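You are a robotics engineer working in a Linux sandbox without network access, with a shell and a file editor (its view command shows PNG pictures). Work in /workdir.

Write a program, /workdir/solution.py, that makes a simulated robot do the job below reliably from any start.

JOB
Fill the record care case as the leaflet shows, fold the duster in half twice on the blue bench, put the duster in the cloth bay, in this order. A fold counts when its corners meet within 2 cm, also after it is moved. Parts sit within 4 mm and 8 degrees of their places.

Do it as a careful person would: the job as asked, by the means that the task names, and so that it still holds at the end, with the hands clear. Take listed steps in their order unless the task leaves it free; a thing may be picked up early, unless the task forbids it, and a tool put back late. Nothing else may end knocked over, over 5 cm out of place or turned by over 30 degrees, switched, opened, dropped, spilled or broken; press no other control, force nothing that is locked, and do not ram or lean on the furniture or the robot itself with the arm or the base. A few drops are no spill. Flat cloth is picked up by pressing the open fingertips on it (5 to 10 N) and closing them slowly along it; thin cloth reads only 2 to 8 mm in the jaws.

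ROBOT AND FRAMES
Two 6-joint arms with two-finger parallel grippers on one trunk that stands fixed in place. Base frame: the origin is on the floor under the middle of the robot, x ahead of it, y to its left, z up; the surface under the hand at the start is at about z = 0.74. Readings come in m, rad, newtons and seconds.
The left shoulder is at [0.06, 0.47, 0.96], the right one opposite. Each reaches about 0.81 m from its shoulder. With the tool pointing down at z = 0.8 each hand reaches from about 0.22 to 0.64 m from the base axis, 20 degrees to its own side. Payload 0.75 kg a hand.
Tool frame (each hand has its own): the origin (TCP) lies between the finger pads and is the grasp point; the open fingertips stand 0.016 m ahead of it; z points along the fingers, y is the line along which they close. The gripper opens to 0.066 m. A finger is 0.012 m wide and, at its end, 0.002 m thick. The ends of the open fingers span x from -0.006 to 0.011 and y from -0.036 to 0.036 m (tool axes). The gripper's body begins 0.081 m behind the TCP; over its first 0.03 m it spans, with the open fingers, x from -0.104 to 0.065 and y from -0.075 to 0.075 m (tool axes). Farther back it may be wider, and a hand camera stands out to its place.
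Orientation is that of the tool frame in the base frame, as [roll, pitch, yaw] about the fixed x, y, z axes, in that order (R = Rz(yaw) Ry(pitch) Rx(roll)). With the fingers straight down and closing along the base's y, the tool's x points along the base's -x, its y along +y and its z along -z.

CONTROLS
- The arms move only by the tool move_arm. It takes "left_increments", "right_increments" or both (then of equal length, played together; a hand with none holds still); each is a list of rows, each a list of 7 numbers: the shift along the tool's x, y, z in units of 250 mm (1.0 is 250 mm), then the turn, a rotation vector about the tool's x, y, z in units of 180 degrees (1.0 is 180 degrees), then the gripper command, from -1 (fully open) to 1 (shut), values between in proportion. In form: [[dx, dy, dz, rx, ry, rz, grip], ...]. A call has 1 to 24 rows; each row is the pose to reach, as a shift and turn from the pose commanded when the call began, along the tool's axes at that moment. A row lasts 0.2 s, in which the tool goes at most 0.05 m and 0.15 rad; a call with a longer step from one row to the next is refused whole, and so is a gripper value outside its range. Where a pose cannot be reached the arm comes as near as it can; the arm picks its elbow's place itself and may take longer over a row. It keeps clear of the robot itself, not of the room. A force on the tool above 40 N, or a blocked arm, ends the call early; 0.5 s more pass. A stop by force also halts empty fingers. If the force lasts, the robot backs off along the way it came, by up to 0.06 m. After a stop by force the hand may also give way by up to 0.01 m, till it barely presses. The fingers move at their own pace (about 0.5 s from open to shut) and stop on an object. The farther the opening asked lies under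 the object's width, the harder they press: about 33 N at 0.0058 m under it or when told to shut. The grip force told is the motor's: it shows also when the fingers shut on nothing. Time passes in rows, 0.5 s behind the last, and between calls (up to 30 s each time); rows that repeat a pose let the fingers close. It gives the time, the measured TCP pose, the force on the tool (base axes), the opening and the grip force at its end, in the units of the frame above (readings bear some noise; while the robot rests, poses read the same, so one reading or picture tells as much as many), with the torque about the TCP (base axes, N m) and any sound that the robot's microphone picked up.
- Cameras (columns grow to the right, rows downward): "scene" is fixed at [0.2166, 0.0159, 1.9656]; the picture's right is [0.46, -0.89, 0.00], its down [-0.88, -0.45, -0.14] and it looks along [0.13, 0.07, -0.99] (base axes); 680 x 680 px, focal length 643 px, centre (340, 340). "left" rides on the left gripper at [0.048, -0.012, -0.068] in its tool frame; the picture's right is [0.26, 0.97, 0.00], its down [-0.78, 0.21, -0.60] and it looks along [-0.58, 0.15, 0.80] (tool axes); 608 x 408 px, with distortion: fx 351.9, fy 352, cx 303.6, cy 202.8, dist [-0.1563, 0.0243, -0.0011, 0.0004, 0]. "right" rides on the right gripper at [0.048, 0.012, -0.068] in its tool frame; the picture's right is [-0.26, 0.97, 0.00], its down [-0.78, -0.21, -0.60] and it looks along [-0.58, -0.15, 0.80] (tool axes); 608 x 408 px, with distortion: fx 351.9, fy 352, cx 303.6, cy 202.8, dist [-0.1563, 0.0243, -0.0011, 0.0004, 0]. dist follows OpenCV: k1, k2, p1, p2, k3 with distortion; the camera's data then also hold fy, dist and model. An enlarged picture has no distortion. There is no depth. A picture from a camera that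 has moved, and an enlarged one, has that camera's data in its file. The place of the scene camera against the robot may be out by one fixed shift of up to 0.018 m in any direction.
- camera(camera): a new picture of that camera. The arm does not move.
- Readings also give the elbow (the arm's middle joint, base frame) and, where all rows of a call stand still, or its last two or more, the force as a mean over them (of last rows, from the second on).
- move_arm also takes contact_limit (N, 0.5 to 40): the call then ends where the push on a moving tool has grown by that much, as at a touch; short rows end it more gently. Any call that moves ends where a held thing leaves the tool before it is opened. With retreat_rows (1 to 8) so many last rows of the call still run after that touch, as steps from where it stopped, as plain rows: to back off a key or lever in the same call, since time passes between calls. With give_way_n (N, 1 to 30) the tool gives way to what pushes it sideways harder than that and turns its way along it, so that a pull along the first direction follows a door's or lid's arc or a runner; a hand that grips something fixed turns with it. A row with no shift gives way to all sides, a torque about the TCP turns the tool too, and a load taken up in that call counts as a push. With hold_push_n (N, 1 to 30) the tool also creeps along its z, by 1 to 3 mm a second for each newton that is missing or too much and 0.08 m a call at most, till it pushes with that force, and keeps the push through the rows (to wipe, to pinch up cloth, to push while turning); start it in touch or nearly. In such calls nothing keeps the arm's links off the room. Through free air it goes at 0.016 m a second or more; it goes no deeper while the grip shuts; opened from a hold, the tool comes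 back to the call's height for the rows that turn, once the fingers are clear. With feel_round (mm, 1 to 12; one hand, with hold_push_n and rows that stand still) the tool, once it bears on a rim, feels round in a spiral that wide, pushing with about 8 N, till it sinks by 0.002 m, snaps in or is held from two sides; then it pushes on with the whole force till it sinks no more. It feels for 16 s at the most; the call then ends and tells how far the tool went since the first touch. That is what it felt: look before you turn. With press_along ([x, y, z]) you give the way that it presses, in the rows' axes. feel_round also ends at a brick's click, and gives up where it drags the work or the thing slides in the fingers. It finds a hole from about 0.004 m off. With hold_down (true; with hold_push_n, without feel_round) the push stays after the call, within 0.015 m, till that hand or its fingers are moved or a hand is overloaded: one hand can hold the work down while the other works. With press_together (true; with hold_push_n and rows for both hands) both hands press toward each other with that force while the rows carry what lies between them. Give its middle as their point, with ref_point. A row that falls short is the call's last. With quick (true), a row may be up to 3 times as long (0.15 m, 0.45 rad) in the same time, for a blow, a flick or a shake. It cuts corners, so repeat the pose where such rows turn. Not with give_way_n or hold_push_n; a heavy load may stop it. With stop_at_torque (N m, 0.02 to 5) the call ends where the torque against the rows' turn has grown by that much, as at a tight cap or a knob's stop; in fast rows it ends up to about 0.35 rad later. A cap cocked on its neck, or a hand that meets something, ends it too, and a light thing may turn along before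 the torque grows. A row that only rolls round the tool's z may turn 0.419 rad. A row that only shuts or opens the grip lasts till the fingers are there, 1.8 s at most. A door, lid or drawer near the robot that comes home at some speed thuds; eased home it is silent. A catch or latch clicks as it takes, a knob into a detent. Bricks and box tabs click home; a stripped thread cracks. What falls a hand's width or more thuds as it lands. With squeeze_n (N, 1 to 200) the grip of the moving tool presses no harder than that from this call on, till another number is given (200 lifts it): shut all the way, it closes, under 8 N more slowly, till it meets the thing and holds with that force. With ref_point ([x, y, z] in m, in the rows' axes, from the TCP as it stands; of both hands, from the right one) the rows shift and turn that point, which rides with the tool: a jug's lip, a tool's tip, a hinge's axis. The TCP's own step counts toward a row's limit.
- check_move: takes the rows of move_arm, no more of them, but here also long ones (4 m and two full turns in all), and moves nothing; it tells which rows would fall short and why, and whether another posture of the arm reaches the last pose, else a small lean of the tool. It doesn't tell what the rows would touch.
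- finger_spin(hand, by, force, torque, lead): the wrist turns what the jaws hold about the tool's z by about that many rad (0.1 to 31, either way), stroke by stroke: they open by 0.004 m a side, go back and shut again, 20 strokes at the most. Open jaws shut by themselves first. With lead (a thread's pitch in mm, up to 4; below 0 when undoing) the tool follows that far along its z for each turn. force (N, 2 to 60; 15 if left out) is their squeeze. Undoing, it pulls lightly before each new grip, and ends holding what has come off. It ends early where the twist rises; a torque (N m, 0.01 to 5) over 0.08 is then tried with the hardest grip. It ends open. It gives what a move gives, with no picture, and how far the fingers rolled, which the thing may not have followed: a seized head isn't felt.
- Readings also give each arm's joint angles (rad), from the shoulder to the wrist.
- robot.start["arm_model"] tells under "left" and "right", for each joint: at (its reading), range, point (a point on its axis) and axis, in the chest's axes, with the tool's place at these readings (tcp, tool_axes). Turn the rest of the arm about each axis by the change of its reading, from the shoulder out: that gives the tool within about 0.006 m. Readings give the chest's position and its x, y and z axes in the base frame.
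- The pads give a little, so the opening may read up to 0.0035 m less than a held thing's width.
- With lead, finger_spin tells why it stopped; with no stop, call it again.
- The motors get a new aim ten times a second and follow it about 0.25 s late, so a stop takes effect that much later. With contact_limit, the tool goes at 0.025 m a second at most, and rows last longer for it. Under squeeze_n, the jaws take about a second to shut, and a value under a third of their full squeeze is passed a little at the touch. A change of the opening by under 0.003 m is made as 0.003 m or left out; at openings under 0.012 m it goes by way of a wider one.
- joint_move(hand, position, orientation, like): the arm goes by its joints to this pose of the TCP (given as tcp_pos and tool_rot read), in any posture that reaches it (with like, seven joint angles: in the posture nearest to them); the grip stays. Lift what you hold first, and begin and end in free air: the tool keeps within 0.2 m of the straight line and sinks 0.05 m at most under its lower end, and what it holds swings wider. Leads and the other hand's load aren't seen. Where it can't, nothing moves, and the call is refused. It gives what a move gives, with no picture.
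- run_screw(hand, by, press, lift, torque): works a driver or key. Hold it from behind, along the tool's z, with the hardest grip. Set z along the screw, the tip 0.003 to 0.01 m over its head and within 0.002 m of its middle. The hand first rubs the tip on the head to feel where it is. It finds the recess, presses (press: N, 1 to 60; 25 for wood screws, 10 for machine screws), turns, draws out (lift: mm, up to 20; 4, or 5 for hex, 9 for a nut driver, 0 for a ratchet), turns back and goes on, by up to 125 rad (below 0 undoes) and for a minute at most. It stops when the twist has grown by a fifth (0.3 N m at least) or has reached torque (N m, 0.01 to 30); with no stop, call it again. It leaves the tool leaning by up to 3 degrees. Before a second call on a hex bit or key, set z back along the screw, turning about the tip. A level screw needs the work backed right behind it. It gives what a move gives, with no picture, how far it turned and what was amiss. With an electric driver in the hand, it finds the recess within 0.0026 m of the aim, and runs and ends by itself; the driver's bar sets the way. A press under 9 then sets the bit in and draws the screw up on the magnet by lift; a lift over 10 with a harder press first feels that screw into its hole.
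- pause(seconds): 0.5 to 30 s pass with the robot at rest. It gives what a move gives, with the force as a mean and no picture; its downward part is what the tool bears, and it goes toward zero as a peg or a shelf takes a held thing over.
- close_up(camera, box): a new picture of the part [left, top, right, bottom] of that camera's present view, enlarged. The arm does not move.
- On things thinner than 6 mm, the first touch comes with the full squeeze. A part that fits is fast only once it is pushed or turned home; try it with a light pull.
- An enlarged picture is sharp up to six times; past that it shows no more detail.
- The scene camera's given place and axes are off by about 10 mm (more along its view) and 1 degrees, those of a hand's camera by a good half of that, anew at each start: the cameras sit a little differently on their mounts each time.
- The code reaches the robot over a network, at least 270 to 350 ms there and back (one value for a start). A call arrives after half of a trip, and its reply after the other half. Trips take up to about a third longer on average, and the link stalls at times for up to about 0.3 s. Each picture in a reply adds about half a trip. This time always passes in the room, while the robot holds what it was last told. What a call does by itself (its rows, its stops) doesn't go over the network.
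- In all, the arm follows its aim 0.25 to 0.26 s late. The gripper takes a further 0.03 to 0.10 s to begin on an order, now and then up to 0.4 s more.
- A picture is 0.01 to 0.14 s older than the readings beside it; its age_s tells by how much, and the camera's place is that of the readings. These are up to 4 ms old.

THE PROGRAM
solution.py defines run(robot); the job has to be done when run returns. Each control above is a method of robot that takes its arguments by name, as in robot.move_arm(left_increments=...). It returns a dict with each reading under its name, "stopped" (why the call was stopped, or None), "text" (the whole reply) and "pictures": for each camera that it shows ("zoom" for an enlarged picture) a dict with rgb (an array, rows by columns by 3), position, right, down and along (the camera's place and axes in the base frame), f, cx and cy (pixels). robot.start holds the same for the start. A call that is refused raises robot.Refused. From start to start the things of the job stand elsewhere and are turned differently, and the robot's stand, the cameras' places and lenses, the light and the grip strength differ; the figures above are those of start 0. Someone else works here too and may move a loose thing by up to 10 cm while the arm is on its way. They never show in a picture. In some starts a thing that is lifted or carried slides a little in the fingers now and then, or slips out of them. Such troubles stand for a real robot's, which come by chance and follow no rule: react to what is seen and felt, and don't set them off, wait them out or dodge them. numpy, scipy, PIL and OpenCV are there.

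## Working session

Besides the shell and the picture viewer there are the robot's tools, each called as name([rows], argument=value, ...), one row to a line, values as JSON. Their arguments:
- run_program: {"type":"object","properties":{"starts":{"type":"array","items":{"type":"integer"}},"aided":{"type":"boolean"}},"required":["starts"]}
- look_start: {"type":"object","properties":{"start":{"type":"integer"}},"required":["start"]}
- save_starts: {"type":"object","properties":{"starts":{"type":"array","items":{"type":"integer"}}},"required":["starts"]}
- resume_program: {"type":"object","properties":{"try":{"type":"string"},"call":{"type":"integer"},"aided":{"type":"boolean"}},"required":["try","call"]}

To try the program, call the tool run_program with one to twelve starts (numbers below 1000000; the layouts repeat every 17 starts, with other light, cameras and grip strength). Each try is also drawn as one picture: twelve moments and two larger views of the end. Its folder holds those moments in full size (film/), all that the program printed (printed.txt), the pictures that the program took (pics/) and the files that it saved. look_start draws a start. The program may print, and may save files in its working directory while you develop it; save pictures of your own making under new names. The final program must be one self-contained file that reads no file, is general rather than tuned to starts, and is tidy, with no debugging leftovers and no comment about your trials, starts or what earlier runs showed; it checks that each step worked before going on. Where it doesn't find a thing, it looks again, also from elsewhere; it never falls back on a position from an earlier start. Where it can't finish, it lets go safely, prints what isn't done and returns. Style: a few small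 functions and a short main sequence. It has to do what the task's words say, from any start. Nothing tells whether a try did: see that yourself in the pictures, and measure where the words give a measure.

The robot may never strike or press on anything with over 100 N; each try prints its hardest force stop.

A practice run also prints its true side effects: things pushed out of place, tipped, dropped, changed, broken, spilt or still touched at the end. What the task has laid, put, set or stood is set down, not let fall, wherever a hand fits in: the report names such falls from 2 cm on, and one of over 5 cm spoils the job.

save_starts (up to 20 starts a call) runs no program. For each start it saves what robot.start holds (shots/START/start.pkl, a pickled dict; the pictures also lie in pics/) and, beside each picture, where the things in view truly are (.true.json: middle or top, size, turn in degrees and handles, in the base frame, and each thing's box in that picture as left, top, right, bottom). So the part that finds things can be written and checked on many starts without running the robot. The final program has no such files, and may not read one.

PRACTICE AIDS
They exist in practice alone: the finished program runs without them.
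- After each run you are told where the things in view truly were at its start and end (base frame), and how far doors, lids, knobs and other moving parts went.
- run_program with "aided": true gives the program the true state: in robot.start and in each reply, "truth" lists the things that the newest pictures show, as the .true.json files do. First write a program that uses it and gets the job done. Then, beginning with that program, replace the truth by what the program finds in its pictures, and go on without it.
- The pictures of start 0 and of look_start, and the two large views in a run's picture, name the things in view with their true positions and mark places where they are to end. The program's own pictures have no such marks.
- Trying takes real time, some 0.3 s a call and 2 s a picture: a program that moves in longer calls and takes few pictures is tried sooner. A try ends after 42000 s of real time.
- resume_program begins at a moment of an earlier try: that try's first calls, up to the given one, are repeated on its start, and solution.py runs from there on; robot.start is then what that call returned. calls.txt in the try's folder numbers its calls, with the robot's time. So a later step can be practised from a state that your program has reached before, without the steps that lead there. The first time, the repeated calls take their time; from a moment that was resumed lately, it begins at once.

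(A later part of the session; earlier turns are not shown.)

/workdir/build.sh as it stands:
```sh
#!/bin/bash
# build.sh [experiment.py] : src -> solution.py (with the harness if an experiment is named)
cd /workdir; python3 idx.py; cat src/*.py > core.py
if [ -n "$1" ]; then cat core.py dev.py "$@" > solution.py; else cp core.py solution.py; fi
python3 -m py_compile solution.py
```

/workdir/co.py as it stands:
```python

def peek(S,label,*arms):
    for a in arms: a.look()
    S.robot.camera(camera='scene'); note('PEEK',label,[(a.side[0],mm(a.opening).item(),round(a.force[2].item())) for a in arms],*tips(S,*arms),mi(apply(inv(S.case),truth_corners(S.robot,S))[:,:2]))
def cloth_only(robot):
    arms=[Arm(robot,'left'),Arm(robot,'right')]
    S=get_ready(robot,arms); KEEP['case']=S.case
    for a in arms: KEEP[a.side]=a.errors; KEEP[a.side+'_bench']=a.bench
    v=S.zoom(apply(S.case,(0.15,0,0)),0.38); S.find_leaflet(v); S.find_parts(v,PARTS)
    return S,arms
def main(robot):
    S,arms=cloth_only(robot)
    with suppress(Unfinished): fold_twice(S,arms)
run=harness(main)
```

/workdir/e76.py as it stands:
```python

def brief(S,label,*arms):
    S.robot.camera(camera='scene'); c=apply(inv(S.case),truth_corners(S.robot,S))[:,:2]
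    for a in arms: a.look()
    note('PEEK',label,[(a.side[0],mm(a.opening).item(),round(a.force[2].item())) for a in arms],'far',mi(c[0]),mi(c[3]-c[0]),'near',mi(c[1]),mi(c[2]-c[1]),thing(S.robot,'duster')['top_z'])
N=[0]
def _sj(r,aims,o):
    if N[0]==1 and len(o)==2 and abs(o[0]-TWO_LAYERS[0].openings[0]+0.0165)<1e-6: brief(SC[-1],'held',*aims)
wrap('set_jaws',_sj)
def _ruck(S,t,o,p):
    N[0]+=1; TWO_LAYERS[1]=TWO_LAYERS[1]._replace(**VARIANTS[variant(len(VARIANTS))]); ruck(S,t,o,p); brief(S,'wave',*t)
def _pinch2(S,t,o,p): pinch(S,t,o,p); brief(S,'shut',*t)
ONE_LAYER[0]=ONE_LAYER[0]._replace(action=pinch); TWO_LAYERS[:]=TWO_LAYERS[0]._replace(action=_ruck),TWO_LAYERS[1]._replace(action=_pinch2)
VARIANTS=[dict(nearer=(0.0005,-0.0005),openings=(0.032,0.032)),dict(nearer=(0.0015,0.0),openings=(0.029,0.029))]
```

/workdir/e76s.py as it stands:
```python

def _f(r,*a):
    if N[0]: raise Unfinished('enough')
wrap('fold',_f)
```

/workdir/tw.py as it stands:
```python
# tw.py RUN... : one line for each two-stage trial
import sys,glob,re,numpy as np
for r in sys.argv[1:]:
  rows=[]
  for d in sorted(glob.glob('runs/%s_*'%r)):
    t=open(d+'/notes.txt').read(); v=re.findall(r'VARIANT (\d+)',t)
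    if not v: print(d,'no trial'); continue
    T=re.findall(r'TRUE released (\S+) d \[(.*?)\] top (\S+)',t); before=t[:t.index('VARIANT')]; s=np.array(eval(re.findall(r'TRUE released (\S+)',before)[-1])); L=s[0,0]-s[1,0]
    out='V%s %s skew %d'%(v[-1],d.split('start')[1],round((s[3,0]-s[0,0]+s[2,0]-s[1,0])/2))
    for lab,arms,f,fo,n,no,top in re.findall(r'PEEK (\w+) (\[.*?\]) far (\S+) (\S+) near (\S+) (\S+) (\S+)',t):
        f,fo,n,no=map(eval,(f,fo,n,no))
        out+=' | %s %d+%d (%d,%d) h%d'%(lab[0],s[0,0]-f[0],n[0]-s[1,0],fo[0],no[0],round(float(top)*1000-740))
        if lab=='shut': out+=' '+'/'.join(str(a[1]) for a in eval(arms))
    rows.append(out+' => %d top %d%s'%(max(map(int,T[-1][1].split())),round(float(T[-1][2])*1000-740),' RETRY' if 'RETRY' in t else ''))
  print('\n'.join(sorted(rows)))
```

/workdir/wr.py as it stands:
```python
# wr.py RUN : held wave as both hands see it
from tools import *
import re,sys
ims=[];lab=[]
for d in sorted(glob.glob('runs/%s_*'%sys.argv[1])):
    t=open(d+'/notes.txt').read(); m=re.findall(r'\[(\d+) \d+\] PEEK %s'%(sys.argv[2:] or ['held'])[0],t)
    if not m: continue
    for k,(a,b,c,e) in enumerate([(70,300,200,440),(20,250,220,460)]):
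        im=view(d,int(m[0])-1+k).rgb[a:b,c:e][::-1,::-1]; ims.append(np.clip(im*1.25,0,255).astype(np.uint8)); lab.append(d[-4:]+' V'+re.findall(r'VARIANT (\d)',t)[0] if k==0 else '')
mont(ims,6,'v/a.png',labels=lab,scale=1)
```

run_program(starts=[1859,1860,1861,1871,1872,1874,1876,1877,1878,1888,1889,1840], aided=true)

```text
start 1859: the program ran to its end; ended at 393 s after 177 calls; force stops 0; side effects: none; picture: runs/164_start1859/film.png
truly, at the start (base frame, m): wash bottle middle [0.654, -0.119, 0.788], turned -104.0 degrees; stylus fluid bottle middle [0.691, -0.204, 0.771], turned -108.0 degrees; stylus brush middle [0.551, -0.305, 0.761], turned -102.0 degrees; record weight middle [0.633, -0.049, 0.762], turned -87.0 degrees; single adapter middle [0.566, -0.147, 0.754], turned -69.0 degrees; bubble level middle [0.608, -0.239, 0.753], turned -111.0 degrees; record brush middle [0.545, -0.042, 0.755], turned -100.0 degrees; spare stylus pod middle [0.548, -0.225, 0.756], turned -54.0 degrees; duster middle [0.47, 0.271, 0.742], its own corners [[0.301, 0.39, 0.741], [0.341, 0.115, 0.741], [0.637, 0.146, 0.741], [0.594, 0.438, 0.741]], 98% lying open; blue bench top [0.625, 0.1, 0.74], turned -90.0 degrees; cloth bay top [0.4, -0.071, 0.746], turned -90.0 degrees; record care case middle [0.4, -0.155, 0.755], turned -90.0 degrees
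truly, at the end (base frame, m): wash bottle middle [0.654, -0.119, 0.788], turned -104.0 degrees; stylus fluid bottle middle [0.691, -0.204, 0.771], turned -108.0 degrees; stylus brush middle [0.551, -0.305, 0.761], turned -102.0 degrees; record weight middle [0.633, -0.049, 0.762], turned -87.0 degrees; single adapter middle [0.566, -0.147, 0.754], turned -69.0 degrees; bubble level middle [0.608, -0.239, 0.753], turned -111.0 degrees; record brush middle [0.545, -0.042, 0.755], turned -100.0 degrees; spare stylus pod middle [0.548, -0.225, 0.756], turned -54.0 degrees; duster middle [0.344, 0.153, 0.742], its own corners [[0.275, 0.22, 0.741], [0.272, 0.223, 0.744], [0.271, 0.223, 0.742], [0.271, 0.219, 0.741]], 26% lying open; blue bench top [0.625, 0.1, 0.74], turned -90.0 degrees; cloth bay top [0.4, -0.071, 0.746], turned -90.0 degrees

start 1860: the program ran to its end; ended at 406 s after 176 calls; force stops 0; side effects: none; picture: runs/164_start1860/film.png
truly, at the start (base frame, m): wash bottle middle [0.683, -0.301, 0.788], turned -70.0 degrees; stylus fluid bottle middle [0.623, -0.301, 0.771], turned -59.0 degrees; stylus brush middle [0.65, -0.492, 0.761], turned -99.0 degrees; record weight middle [0.635, -0.212, 0.762], turned -78.0 degrees; single adapter middle [0.541, -0.311, 0.754], turned -95.0 degrees; bubble level middle [0.613, -0.451, 0.753], turned -89.0 degrees; record brush middle [0.543, -0.22, 0.755], turned -88.0 degrees; spare stylus pod middle [0.684, -0.413, 0.756], turned -61.0 degrees; duster middle [0.47, 0.071, 0.742], its own corners [[0.301, 0.19, 0.741], [0.341, -0.085, 0.741], [0.637, -0.054, 0.741], [0.594, 0.238, 0.741]], 98% lying open; blue bench top [0.625, -0.1, 0.74], turned -90.0 degrees; cloth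 bay top [0.4, -0.271, 0.746], turned -90.0 degrees
truly, at the end (base frame, m): wash bottle middle [0.683, -0.301, 0.788], turned -70.0 degrees; stylus fluid bottle middle [0.623, -0.301, 0.771], turned -59.0 degrees; stylus brush middle [0.65, -0.492, 0.761], turned -99.0 degrees; record weight middle [0.635, -0.212, 0.762], turned -78.0 degrees; single adapter middle [0.541, -0.311, 0.754], turned -95.0 degrees; bubble level middle [0.613, -0.451, 0.753], turned -89.0 degrees; record brush middle [0.543, -0.22, 0.755], turned -88.0 degrees; spare stylus pod middle [0.684, -0.413, 0.756], turned -61.0 degrees; duster middle [0.342, 0.145, 0.742], its own corners [[0.272, 0.214, 0.741], [0.275, 0.215, 0.744], [0.266, 0.21, 0.742], [0.267, 0.21, 0.741]], 27% lying open; blue bench top [0.625, -0.1, 0.74], turned -90.0 degrees; cloth bay top [0.4, -0.271, 0.746], turned -90.0 degrees; record care case middle [0.4, -0.355, 0.755], turned -90.0 degrees

start 1861: the program ran to its end; ended at 397 s after 182 calls; force stops 0; side effects: none; picture: runs/164_start1861/film.png
truly, at the start (base frame, m): wash bottle middle [0.616, -0.142, 0.788], turned -70.0 degrees; stylus fluid bottle middle [0.6, -0.244, 0.771], turned -57.0 degrees; stylus brush middle [0.507, -0.371, 0.761], turned -93.0 degrees; record weight middle [0.55, -0.088, 0.762], turned -85.0 degrees; single adapter middle [0.551, -0.167, 0.754], turned -82.0 degrees; bubble level middle [0.548, -0.248, 0.753], turned -85.0 degrees; record brush middle [0.567, 0.009, 0.755], turned -91.0 degrees; spare stylus pod middle [0.62, -0.322, 0.756], turned -108.0 degrees; duster middle [0.47, 0.271, 0.742], its own corners [[0.301, 0.39, 0.741], [0.341, 0.115, 0.741], [0.637, 0.146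, 0.741], [0.594, 0.438, 0.741]], 98% lying open; blue bench top [0.625, 0.1, 0.74], turned -90.0 degrees; cloth bay top [0.4, -0.071, 0.746], turned -90.0 degrees; record care case middle [0.4, -0.155, 0.755], turned -90.0 degrees
truly, at the end (base frame, m): wash bottle middle [0.616, -0.142, 0.788], turned -70.0 degrees; stylus fluid bottle middle [0.6, -0.244, 0.771], turned -57.0 degrees; stylus brush middle [0.507, -0.371, 0.761], turned -93.0 degrees; record weight middle [0.55, -0.088, 0.762], turned -85.0 degrees; single adapter middle [0.551, -0.167, 0.754], turned -82.0 degrees; bubble level middle [0.548, -0.248, 0.753], turned -85.0 degrees; record brush middle [0.567, 0.009, 0.755], turned -91.0 degrees; spare stylus pod middle [0.62, -0.322, 0.756], turned -108.0 degrees; duster middle [0.342, 0.154, 0.743], its own corners [[0.273, 0.226, 0.741], [0.27, 0.221, 0.743], [0.267, 0.222, 0.742], [0.273, 0.223, 0.741]], 26% lying open; blue bench top [0.625, 0.1, 0.74], turned -90.0 degrees; cloth bay top [0.4, -0.071, 0.746], turned -90.0 degrees

start 1871: the program ran to its end; ended at 400 s after 180 calls; force stops 0; side effects: none; picture: runs/164_start1871/film.png
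truly, at the start (base frame, m): wash bottle middle [0.651, -0.145, 0.788], turned -109.0 degrees; stylus fluid bottle middle [0.596, -0.24, 0.771], turned -86.0 degrees; stylus brush middle [0.539, -0.373, 0.761], turned -102.0 degrees; record weight middle [0.619, -0.073, 0.762], turned -94.0 degrees; single adapter middle [0.542, -0.129, 0.754], turned -108.0 degrees; bubble level middle [0.643, -0.209, 0.753], turned -93.0 degrees; record brush middle [0.581, 0.018, 0.755], turned -45.0 degrees; spare stylus pod middle [0.547, -0.258, 0.756], turned -78.0 degrees; duster middle [0.47, 0.271, 0.742], its own corners [[0.301, 0.39, 0.741], [0.341, 0.115, 0.741], [0.637, 0.146, 0.741], [0.594, 0.438, 0.741]], 98% lying open; blue bench top [0.625, 0.1, 0.74], turned -90.0 degrees; cloth bay top [0.4, -0.071, 0.746], turned -90.0 degrees; record care case middle [0.4, -0.155, 0.755], turned -90.0 degrees
truly, at the end (base frame, m): wash bottle middle [0.651, -0.145, 0.788], turned -109.0 degrees; stylus fluid bottle middle [0.596, -0.24, 0.771], turned -86.0 degrees; stylus brush middle [0.539, -0.373, 0.761], turned -102.0 degrees; record weight middle [0.619, -0.073, 0.762], turned -94.0 degrees; single adapter middle [0.542, -0.129, 0.754], turned -108.0 degrees; bubble level middle [0.643, -0.209, 0.753], turned -93.0 degrees; record brush middle [0.581, 0.018, 0.755], turned -45.0 degrees; spare stylus pod middle [0.547, -0.258, 0.756], turned -78.0 degrees; duster middle [0.336, 0.136, 0.744], its own corners [[0.271, 0.215, 0.741], [0.272, 0.216, 0.741], [0.231, 0.156, 0.736], [0.23, 0.138, 0.738]], 31% lying open; blue bench top [0.625, 0.1, 0.74], turned -90.0 degrees; cloth bay top [0.4, -0.071, 0.746], turned -90.0 degrees

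start 1872: the program ran to its end; ended at 401 s after 179 calls; force stops 0; side effects: none; picture: runs/164_start1872/film.png
truly, at the start (base frame, m): wash bottle middle [0.595, -0.103, 0.788], turned -98.0 degrees; stylus fluid bottle middle [0.651, -0.128, 0.771], turned -69.0 degrees; stylus brush middle [0.581, -0.349, 0.761], turned -61.0 degrees; record weight middle [0.64, -0.028, 0.762], turned -97.0 degrees; single adapter middle [0.561, -0.18, 0.754], turned -74.0 degrees; bubble level middle [0.638, -0.187, 0.753], turned -108.0 degrees; record brush middle [0.568, 0.007, 0.755], turned -88.0 degrees; spare stylus pod middle [0.586, -0.261, 0.756], turned -70.0 degrees; duster middle [0.47, 0.271, 0.742], its own corners [[0.301, 0.39, 0.741], [0.341, 0.115, 0.741], [0.637, 0.146, 0.741], [0.594, 0.438, 0.741]], 98% lying open; blue bench top [0.625, 0.1, 0.74], turned -90.0 degrees; cloth bay top [0.4, -0.071, 0.746], turned -90.0 degrees; record care case middle [0.4, -0.155, 0.755], turned -90.0 degrees
truly, at the end (base frame, m): wash bottle middle [0.595, -0.103, 0.788], turned -98.0 degrees; stylus fluid bottle middle [0.651, -0.128, 0.771], turned -69.0 degrees; stylus brush middle [0.581, -0.349, 0.761], turned -61.0 degrees; record weight middle [0.64, -0.028, 0.762], turned -97.0 degrees; single adapter middle [0.561, -0.18, 0.754], turned -74.0 degrees; bubble level middle [0.638, -0.187, 0.753], turned -108.0 degrees; record brush middle [0.568, 0.007, 0.755], turned -88.0 degrees; spare stylus pod middle [0.586, -0.261, 0.756], turned -70.0 degrees; duster middle [0.343, 0.154, 0.742], its own corners [[0.273, 0.224, 0.741], [0.268, 0.22, 0.744], [0.268, 0.222, 0.742], [0.27, 0.221, 0.741]], 27% lying open; blue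 bench top [0.625, 0.1, 0.74], turned -90.0 degrees; cloth bay top [0.4, -0.071, 0.746], turned -90.0 degrees

start 1874: the program ran to its end; ended at 404 s after 180 calls; force stops 0; side effects: none; picture: runs/164_start1874/film.png
truly, at the start (base frame, m): wash bottle middle [0.652, -0.155, 0.788], turned -71.0 degrees; stylus fluid bottle middle [0.706, -0.163, 0.771], turned -68.0 degrees; stylus brush middle [0.587, -0.321, 0.761], turned -76.0 degrees; record weight middle [0.635, -0.062, 0.762], turned -55.0 degrees; single adapter middle [0.554, -0.172, 0.754], turned -95.0 degrees; bubble level middle [0.549, -0.273, 0.753], turned -105.0 degrees; record brush middle [0.542, -0.004, 0.755], turned -98.0 degrees; spare stylus pod middle [0.63, -0.255, 0.756], turned -56.0 degrees; duster middle [0.47, 0.271, 0.742], its own corners [[0.301, 0.39, 0.741], [0.341, 0.115, 0.741], [0.637, 0.146, 0.741], [0.594, 0.438, 0.741]], 98% lying open; blue bench top [0.625, 0.1, 0.74], turned -90.0 degrees; cloth bay top [0.4, -0.071, 0.746], turned -90.0 degrees; record care case middle [0.4, -0.155, 0.755], turned -90.0 degrees
truly, at the end (base frame, m): wash bottle middle [0.652, -0.155, 0.788], turned -71.0 degrees; stylus fluid bottle middle [0.706, -0.163, 0.771], turned -68.0 degrees; stylus brush middle [0.587, -0.321, 0.761], turned -76.0 degrees; record weight middle [0.635, -0.062, 0.762], turned -55.0 degrees; single adapter middle [0.554, -0.172, 0.754], turned -95.0 degrees; bubble level middle [0.549, -0.273, 0.753], turned -105.0 degrees; record brush middle [0.542, -0.004, 0.755], turned -98.0 degrees; spare stylus pod middle [0.63, -0.255, 0.756], turned -56.0 degrees; duster middle [0.346, 0.151, 0.743], its own corners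 [[0.288, 0.221, 0.741], [0.273, 0.223, 0.742], [0.271, 0.225, 0.741], [0.272, 0.215, 0.741]], 26% lying open; blue bench top [0.625, 0.1, 0.74], turned -90.0 degrees; cloth bay top [0.4, -0.071, 0.746], turned -90.0 degrees

start 1876: the program ran to its end; ended at 394 s after 178 calls; force stops 0; side effects: none; picture: runs/164_start1876/film.png
truly, at the start (base frame, m): wash bottle middle [0.654, -0.119, 0.788], turned -104.0 degrees; stylus fluid bottle middle [0.691, -0.204, 0.771], turned -108.0 degrees; stylus brush middle [0.551, -0.305, 0.761], turned -102.0 degrees; record weight middle [0.633, -0.049, 0.762], turned -87.0 degrees; single adapter middle [0.566, -0.147, 0.754], turned -69.0 degrees; bubble level middle [0.608, -0.239, 0.753], turned -111.0 degrees; record brush middle [0.545, -0.042, 0.755], turned -100.0 degrees; spare stylus pod middle [0.548, -0.225, 0.756], turned -54.0 degrees; duster middle [0.47, 0.271, 0.742], its own corners [[0.301, 0.39, 0.741], [0.341, 0.115, 0.741], [0.637, 0.146, 0.741], [0.594, 0.438, 0.741]], 98% lying open; blue bench top [0.625, 0.1, 0.74], turned -90.0 degrees; cloth bay top [0.4, -0.071, 0.746], turned -90.0 degrees; record care case middle [0.4, -0.155, 0.755], turned -90.0 degrees
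truly, at the end (base frame, m): wash bottle middle [0.654, -0.119, 0.788], turned -104.0 degrees; stylus fluid bottle middle [0.691, -0.204, 0.771], turned -108.0 degrees; stylus brush middle [0.551, -0.305, 0.761], turned -102.0 degrees; record weight middle [0.633, -0.049, 0.762], turned -87.0 degrees; single adapter middle [0.566, -0.147, 0.754], turned -69.0 degrees; bubble level middle [0.608, -0.239, 0.753], turned -111.0 degrees; record brush middle [0.545, -0.042, 0.755], turned -100.0 degrees; spare stylus pod middle [0.548, -0.225, 0.756], turned -54.0 degrees; duster middle [0.344, 0.149, 0.742], its own corners [[0.271, 0.216, 0.741], [0.268, 0.212, 0.744], [0.269, 0.215, 0.742], [0.27, 0.215, 0.741]], 26% lying open; blue bench top [0.625, 0.1, 0.74], turned -90.0 degrees; cloth bay top [0.4, -0.071, 0.746], turned -90.0 degrees

start 1877: the program ran to its end; ended at 405 s after 178 calls; force stops 0; side effects: none; picture: runs/164_start1877/film.png
truly, at the start (base frame, m): wash bottle middle [0.683, -0.301, 0.788], turned -70.0 degrees; stylus fluid bottle middle [0.623, -0.301, 0.771], turned -59.0 degrees; stylus brush middle [0.65, -0.492, 0.761], turned -99.0 degrees; record weight middle [0.635, -0.212, 0.762], turned -78.0 degrees; single adapter middle [0.541, -0.311, 0.754], turned -95.0 degrees; bubble level middle [0.613, -0.451, 0.753], turned -89.0 degrees; record brush middle [0.543, -0.22, 0.755], turned -88.0 degrees; spare stylus pod middle [0.684, -0.413, 0.756], turned -61.0 degrees; duster middle [0.47, 0.071, 0.742], its own corners [[0.301, 0.19, 0.741], [0.341, -0.085, 0.741], [0.637, -0.054, 0.741], [0.594, 0.238, 0.741]], 98% lying open; blue bench top [0.625, -0.1, 0.74], turned -90.0 degrees; cloth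 bay top [0.4, -0.271, 0.746], turned -90.0 degrees; record care case middle [0.4, -0.355, 0.755], turned -90.0 degrees
truly, at the end (base frame, m): wash bottle middle [0.683, -0.301, 0.788], turned -70.0 degrees; stylus fluid bottle middle [0.623, -0.301, 0.771], turned -59.0 degrees; stylus brush middle [0.65, -0.492, 0.761], turned -99.0 degrees; record weight middle [0.635, -0.212, 0.762], turned -78.0 degrees; single adapter middle [0.541, -0.311, 0.754], turned -95.0 degrees; bubble level middle [0.613, -0.451, 0.753], turned -89.0 degrees; record brush middle [0.543, -0.22, 0.755], turned -88.0 degrees; spare stylus pod middle [0.684, -0.413, 0.756], turned -61.0 degrees; duster middle [0.35, 0.138, 0.744], its own corners [[0.283, 0.199, 0.741], [0.287, 0.215, 0.743], [0.275, 0.21, 0.742], [0.275, 0.2, 0.742]], 27% lying open; blue bench top [0.625, -0.1, 0.74], turned -90.0 degrees; cloth bay top [0.4, -0.271, 0.746], turned -90.0 degrees; record care case middle [0.4, -0.355, 0.755], turned -90.0 degrees

start 1878: the program ran to its end; ended at 384 s after 176 calls; force stops 0; side effects: none; picture: runs/164_start1878/film.png
truly, at the start (base frame, m): wash bottle middle [0.616, -0.142, 0.788], turned -70.0 degrees; stylus fluid bottle middle [0.6, -0.244, 0.771], turned -57.0 degrees; stylus brush middle [0.507, -0.371, 0.761], turned -93.0 degrees; record weight middle [0.55, -0.088, 0.762], turned -85.0 degrees; single adapter middle [0.551, -0.167, 0.754], turned -82.0 degrees; bubble level middle [0.548, -0.248, 0.753], turned -85.0 degrees; record brush middle [0.567, 0.009, 0.755], turned -91.0 degrees; spare stylus pod middle [0.62, -0.322, 0.756], turned -108.0 degrees; duster middle [0.47, 0.271, 0.742], its own corners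 [[0.301, 0.39, 0.741], [0.341, 0.115, 0.741], [0.637, 0.146, 0.741], [0.594, 0.438, 0.741]], 98% lying open; blue bench top [0.625, 0.1, 0.74], turned -90.0 degrees; cloth bay top [0.4, -0.071, 0.746], turned -90.0 degrees; record care case middle [0.4, -0.155, 0.755], turned -90.0 degrees
truly, at the end (base frame, m): wash bottle middle [0.616, -0.142, 0.788], turned -70.0 degrees; stylus fluid bottle middle [0.6, -0.244, 0.771], turned -57.0 degrees; stylus brush middle [0.507, -0.371, 0.761], turned -93.0 degrees; record weight middle [0.55, -0.088, 0.762], turned -85.0 degrees; single adapter middle [0.551, -0.167, 0.754], turned -82.0 degrees; bubble level middle [0.548, -0.248, 0.753], turned -85.0 degrees; record brush middle [0.567, 0.009, 0.755], turned -91.0 degrees; spare stylus pod middle [0.62, -0.322, 0.756], turned -108.0 degrees; duster middle [0.342, 0.157, 0.742], its own corners [[0.272, 0.228, 0.741], [0.267, 0.222, 0.743], [0.268, 0.224, 0.742], [0.27, 0.226, 0.741]], 26% lying open; blue bench top [0.625, 0.1, 0.74], turned -90.0 degrees; cloth bay top [0.4, -0.071, 0.746], turned -90.0 degrees

start 1888: the program ran to its end; ended at 406 s after 178 calls; force stops 0; side effects: none; picture: runs/164_start1888/film.png
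truly, at the start (base frame, m): wash bottle middle [0.651, -0.145, 0.788], turned -109.0 degrees; stylus fluid bottle middle [0.596, -0.24, 0.771], turned -86.0 degrees; record weight middle [0.619, -0.073, 0.762], turned -94.0 degrees; single adapter middle [0.542, -0.129, 0.754], turned -108.0 degrees; bubble level middle [0.643, -0.209, 0.753], turned -93.0 degrees; record brush middle [0.581, 0.018, 0.755], turned -45.0 degrees; spare stylus pod middle [0.547, -0.258, 0.756], turned -78.0 degrees; duster middle [0.47, 0.271, 0.742], its own corners [[0.301, 0.39, 0.741], [0.341, 0.115, 0.741], [0.637, 0.146, 0.741], [0.594, 0.438, 0.741]], 98% lying open; blue bench top [0.625, 0.1, 0.74], turned -90.0 degrees; cloth bay top [0.4, -0.071, 0.746], turned -90.0 degrees; record care case middle [0.4, -0.155, 0.755], turned -90.0 degrees; leaflet middle [0.796, -0.077, 0.873], turned -91.0 degrees
truly, at the end (base frame, m): wash bottle middle [0.651, -0.145, 0.788], turned -109.0 degrees; stylus fluid bottle middle [0.596, -0.24, 0.771], turned -86.0 degrees; stylus brush middle [0.539, -0.373, 0.761], turned -102.0 degrees; record weight middle [0.619, -0.073, 0.762], turned -94.0 degrees; single adapter middle [0.542, -0.129, 0.754], turned -108.0 degrees; bubble level middle [0.643, -0.209, 0.753], turned -93.0 degrees; record brush middle [0.581, 0.018, 0.755], turned -45.0 degrees; spare stylus pod middle [0.547, -0.258, 0.756], turned -78.0 degrees; duster middle [0.342, 0.154, 0.742], its own corners [[0.273, 0.226, 0.741], [0.269, 0.22, 0.744], [0.27, 0.223, 0.742], [0.271, 0.224, 0.741]], 26% lying open; blue bench top [0.625, 0.1, 0.74], turned -90.0 degrees; cloth bay top [0.4, -0.071, 0.746], turned -90.0 degrees

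start 1889: the program ran to its end; ended at 401 s after 176 calls; force stops 0; side effects: none; picture: runs/164_start1889/film.png
truly, at the start (base frame, m): wash bottle middle [0.595, -0.103, 0.788], turned -98.0 degrees; stylus fluid bottle middle [0.651, -0.128, 0.771], turned -69.0 degrees; stylus brush middle [0.581, -0.349, 0.761], turned -61.0 degrees; record weight middle [0.64, -0.028, 0.762], turned -97.0 degrees; single adapter middle [0.561, -0.18, 0.754], turned -74.0 degrees; bubble level middle [0.638, -0.187, 0.753], turned -108.0 degrees; record brush middle [0.568, 0.007, 0.755], turned -88.0 degrees; spare stylus pod middle [0.586, -0.261, 0.756], turned -70.0 degrees; duster middle [0.47, 0.271, 0.742], its own corners [[0.301, 0.39, 0.741], [0.341, 0.115, 0.741], [0.637, 0.146, 0.741], [0.594, 0.438, 0.741]], 98% lying open; blue bench top [0.625, 0.1, 0.74], turned -90.0 degrees; cloth bay top [0.4, -0.071, 0.746], turned -90.0 degrees; record care case middle [0.4, -0.155, 0.755], turned -90.0 degrees
truly, at the end (base frame, m): wash bottle middle [0.595, -0.103, 0.788], turned -98.0 degrees; stylus fluid bottle middle [0.651, -0.128, 0.771], turned -69.0 degrees; stylus brush middle [0.581, -0.349, 0.761], turned -61.0 degrees; record weight middle [0.64, -0.028, 0.762], turned -97.0 degrees; single adapter middle [0.561, -0.18, 0.754], turned -74.0 degrees; bubble level middle [0.638, -0.187, 0.753], turned -108.0 degrees; record brush middle [0.568, 0.007, 0.755], turned -88.0 degrees; spare stylus pod middle [0.586, -0.261, 0.756], turned -70.0 degrees; duster middle [0.343, 0.157, 0.742], its own corners [[0.274, 0.229, 0.741], [0.27, 0.223, 0.744], [0.27, 0.226, 0.742], [0.272, 0.226, 0.741]], 27% lying open; blue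 bench top [0.625, 0.1, 0.74], turned -90.0 degrees; cloth bay top [0.4, -0.071, 0.746], turned -90.0 degrees

start 1840: the program ran to its end; ended at 375 s after 177 calls; force stops 0; side effects: none; picture: runs/164_start1840/film.png
truly, at the start (base frame, m): wash bottle middle [0.652, -0.155, 0.788], turned -71.0 degrees; stylus fluid bottle middle [0.707, -0.162, 0.771], turned -68.0 degrees; stylus brush middle [0.587, -0.321, 0.761], turned -76.0 degrees; record weight middle [0.635, -0.061, 0.762], turned -55.0 degrees; single adapter middle [0.554, -0.172, 0.754], turned -95.0 degrees; bubble level middle [0.549, -0.273, 0.753], turned -105.0 degrees; record brush middle [0.542, -0.004, 0.755], turned -98.0 degrees; spare stylus pod middle [0.631, -0.255, 0.756], turned -56.0 degrees; duster middle [0.47, 0.271, 0.742], its own corners [[0.301, 0.39, 0.741], [0.341, 0.115, 0.741], [0.637, 0.146, 0.741], [0.594, 0.439, 0.741]], 98% lying open; blue bench top [0.625, 0.1, 0.74], turned -90.0 degrees; cloth bay top [0.4, -0.071, 0.746], turned -90.0 degrees; record care case middle [0.4, -0.155, 0.755], turned -90.0 degrees
truly, at the end (base frame, m): wash bottle middle [0.652, -0.155, 0.788], turned -71.0 degrees; stylus fluid bottle middle [0.707, -0.162, 0.771], turned -68.0 degrees; stylus brush middle [0.587, -0.321, 0.761], turned -76.0 degrees; record weight middle [0.635, -0.061, 0.762], turned -55.0 degrees; single adapter middle [0.554, -0.172, 0.754], turned -95.0 degrees; bubble level middle [0.549, -0.273, 0.753], turned -105.0 degrees; record brush middle [0.542, -0.004, 0.755], turned -98.0 degrees; spare stylus pod middle [0.631, -0.255, 0.756], turned -56.0 degrees; duster middle [0.344, 0.151, 0.743], its own corners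 [[0.284, 0.223, 0.741], [0.271, 0.223, 0.742], [0.271, 0.225, 0.741], [0.271, 0.217, 0.741]], 25% lying open; blue bench top [0.625, 0.1, 0.74], turned -90.0 degrees; cloth bay top [0.4, -0.071, 0.746], turned -90.0 degrees
```

```bash
cd /workdir && python3 tw.py 164 && python3 t72.py 164 && cp v/a.png v/b.png && python3 wr.py 164
```

```text
V0 1840 skew 1 | h 11+9 (2,1) h18 | w 10+8 (1,1) h21 | s 18+18 (3,-2) h30 2.4/2.2 => 14 top 17
V0 1859 skew -2 | h 10+11 (-1,-2) h18 | w 10+10 (-1,-2) h19 | s 16+20 (0,-3) h24 2.5/3.2 => 5 top 15
V0 1860 skew -2 | h 8+11 (-1,-3) h17 | w 7+11 (-1,-3) h19 | s 14+40 (0,-16) h26 2.6/4.3 => 10 top 11
V0 1871 skew 1 | h 9+12 (2,1) h17 | w 9+9 (2,1) h19 | s 14+22 (5,0) h26 3.5/2.0 => 89 top 24
V0 1874 skew 0 | h 10+11 (1,-1) h17 | w 9+9 (1,0) h20 | s 19+23 (4,-4) h27 2.1/1.9 => 17 top 20
V0 1877 skew -2 | h 8+11 (-1,-2) h17 | w 9+11 (-1,-2) h21 | s 17+40 (2,-18) h27 2.6/3.0 => 19 top 17
V1 1861 skew 1 | h 10+11 (3,0) h19 | w 10+11 (2,0) h21 | s 15+26 (2,-3) h25 2.4/2.6 => 7 top 17
V1 1872 skew 0 | h 8+9 (-1,-1) h17 | w 9+9 (0,-1) h20 | s 15+21 (0,-2) h24 2.2/3.2 => 7 top 13
V1 1876 skew 0 | h 9+12 (1,-3) h15 | w 9+12 (1,-3) h21 | s 14+21 (0,-2) h24 4.0/3.1 => 6 top 11
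V1 1878 skew 0 | h 10+9 (0,-2) h18 | w 9+7 (0,-2) h17 | s 16+18 (1,-1) h24 2.0/3.3 => 8 top 13
V1 1888 skew 0 | h 7+12 (1,1) h17 | w 7+11 (1,0) h19 | s 13+23 (1,0) h23 4.0/2.9 => 8 top 12
V1 1889 skew 0 | h 9+11 (0,-2) h16 | w 9+10 (0,-2) h18 | s 17+18 (0,-2) h22 2.9/3.8 => 8 top 13
1840 finger centre - true middle: R -4.2 L -1.1 R inset 11.7 skew deg -2.1
1859 finger centre - true middle: R -5.5 L 2.4 R inset 13.4 skew deg -1.5
1860 finger centre - true middle: R -5.2 L 3.1 R inset 12.5 skew deg -1.9
1861 finger centre - true middle: R -3.6 L 2.4 R inset 11.9 skew deg -2.2
1871 finger centre - true middle: R -2.6 L 2.9 R inset 9.8 skew deg -4.0
1872 finger centre - true middle: R -4.0 L -0.4 R inset 11.2 skew deg -2.3
1874 finger centre - true middle: R -4.0 L 3.1 R inset 10.5 skew deg -2.0
1876 finger centre - true middle: R -5.3 L 3.0 R inset 10.7 skew deg -0.8
1877 finger centre - true middle: R -2.8 L 0.6 R inset 10.5 skew deg -1.4
1878 finger centre - true middle: R -3.9 L 1.4 R inset 13.5 skew deg -2.3
1888 finger centre - true middle: R -5.0 L 4.0 R inset 11.5 skew deg -3.5
1889 finger centre - true middle: R -4.0 L 0.9 R inset 10.2 skew deg -2.7
```

View /workdir/v/a.png

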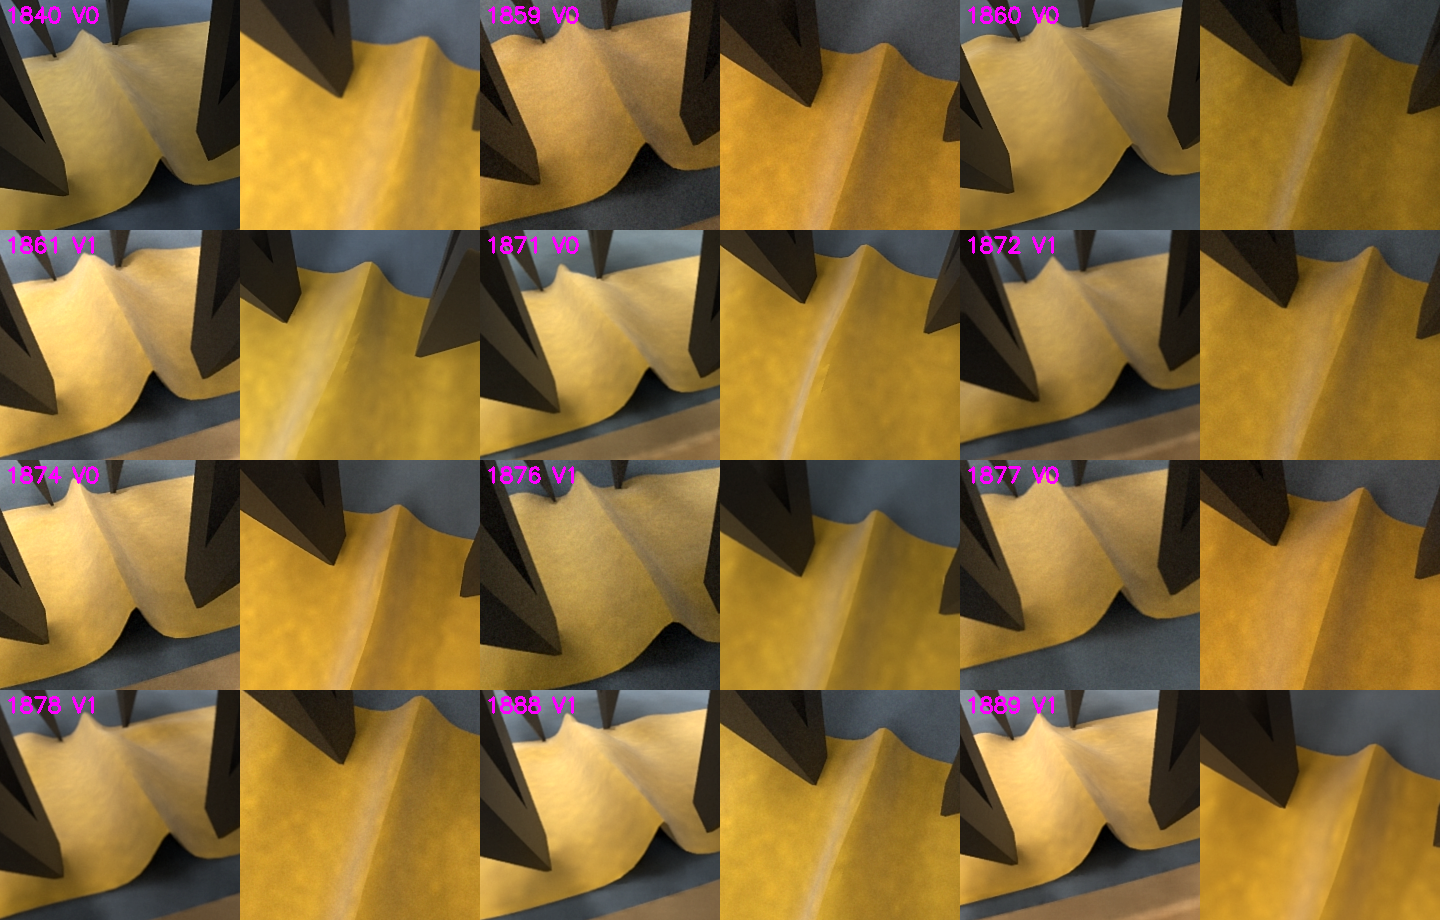

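```bash
cd /workdir && sed -i 's/^VARIANTS=.*/VARIANTS=[dict(nearer=(0.0015,0.0005),openings=(0.029,0.029)),dict(nearer=(0.0015,0.0005),openings=(0.0265,0.026))]/' e76.py && echo 0 > cache/variant && ./build.sh tr.py trc.py e76.py e76s.py co.py
```

```text
(no output)
```

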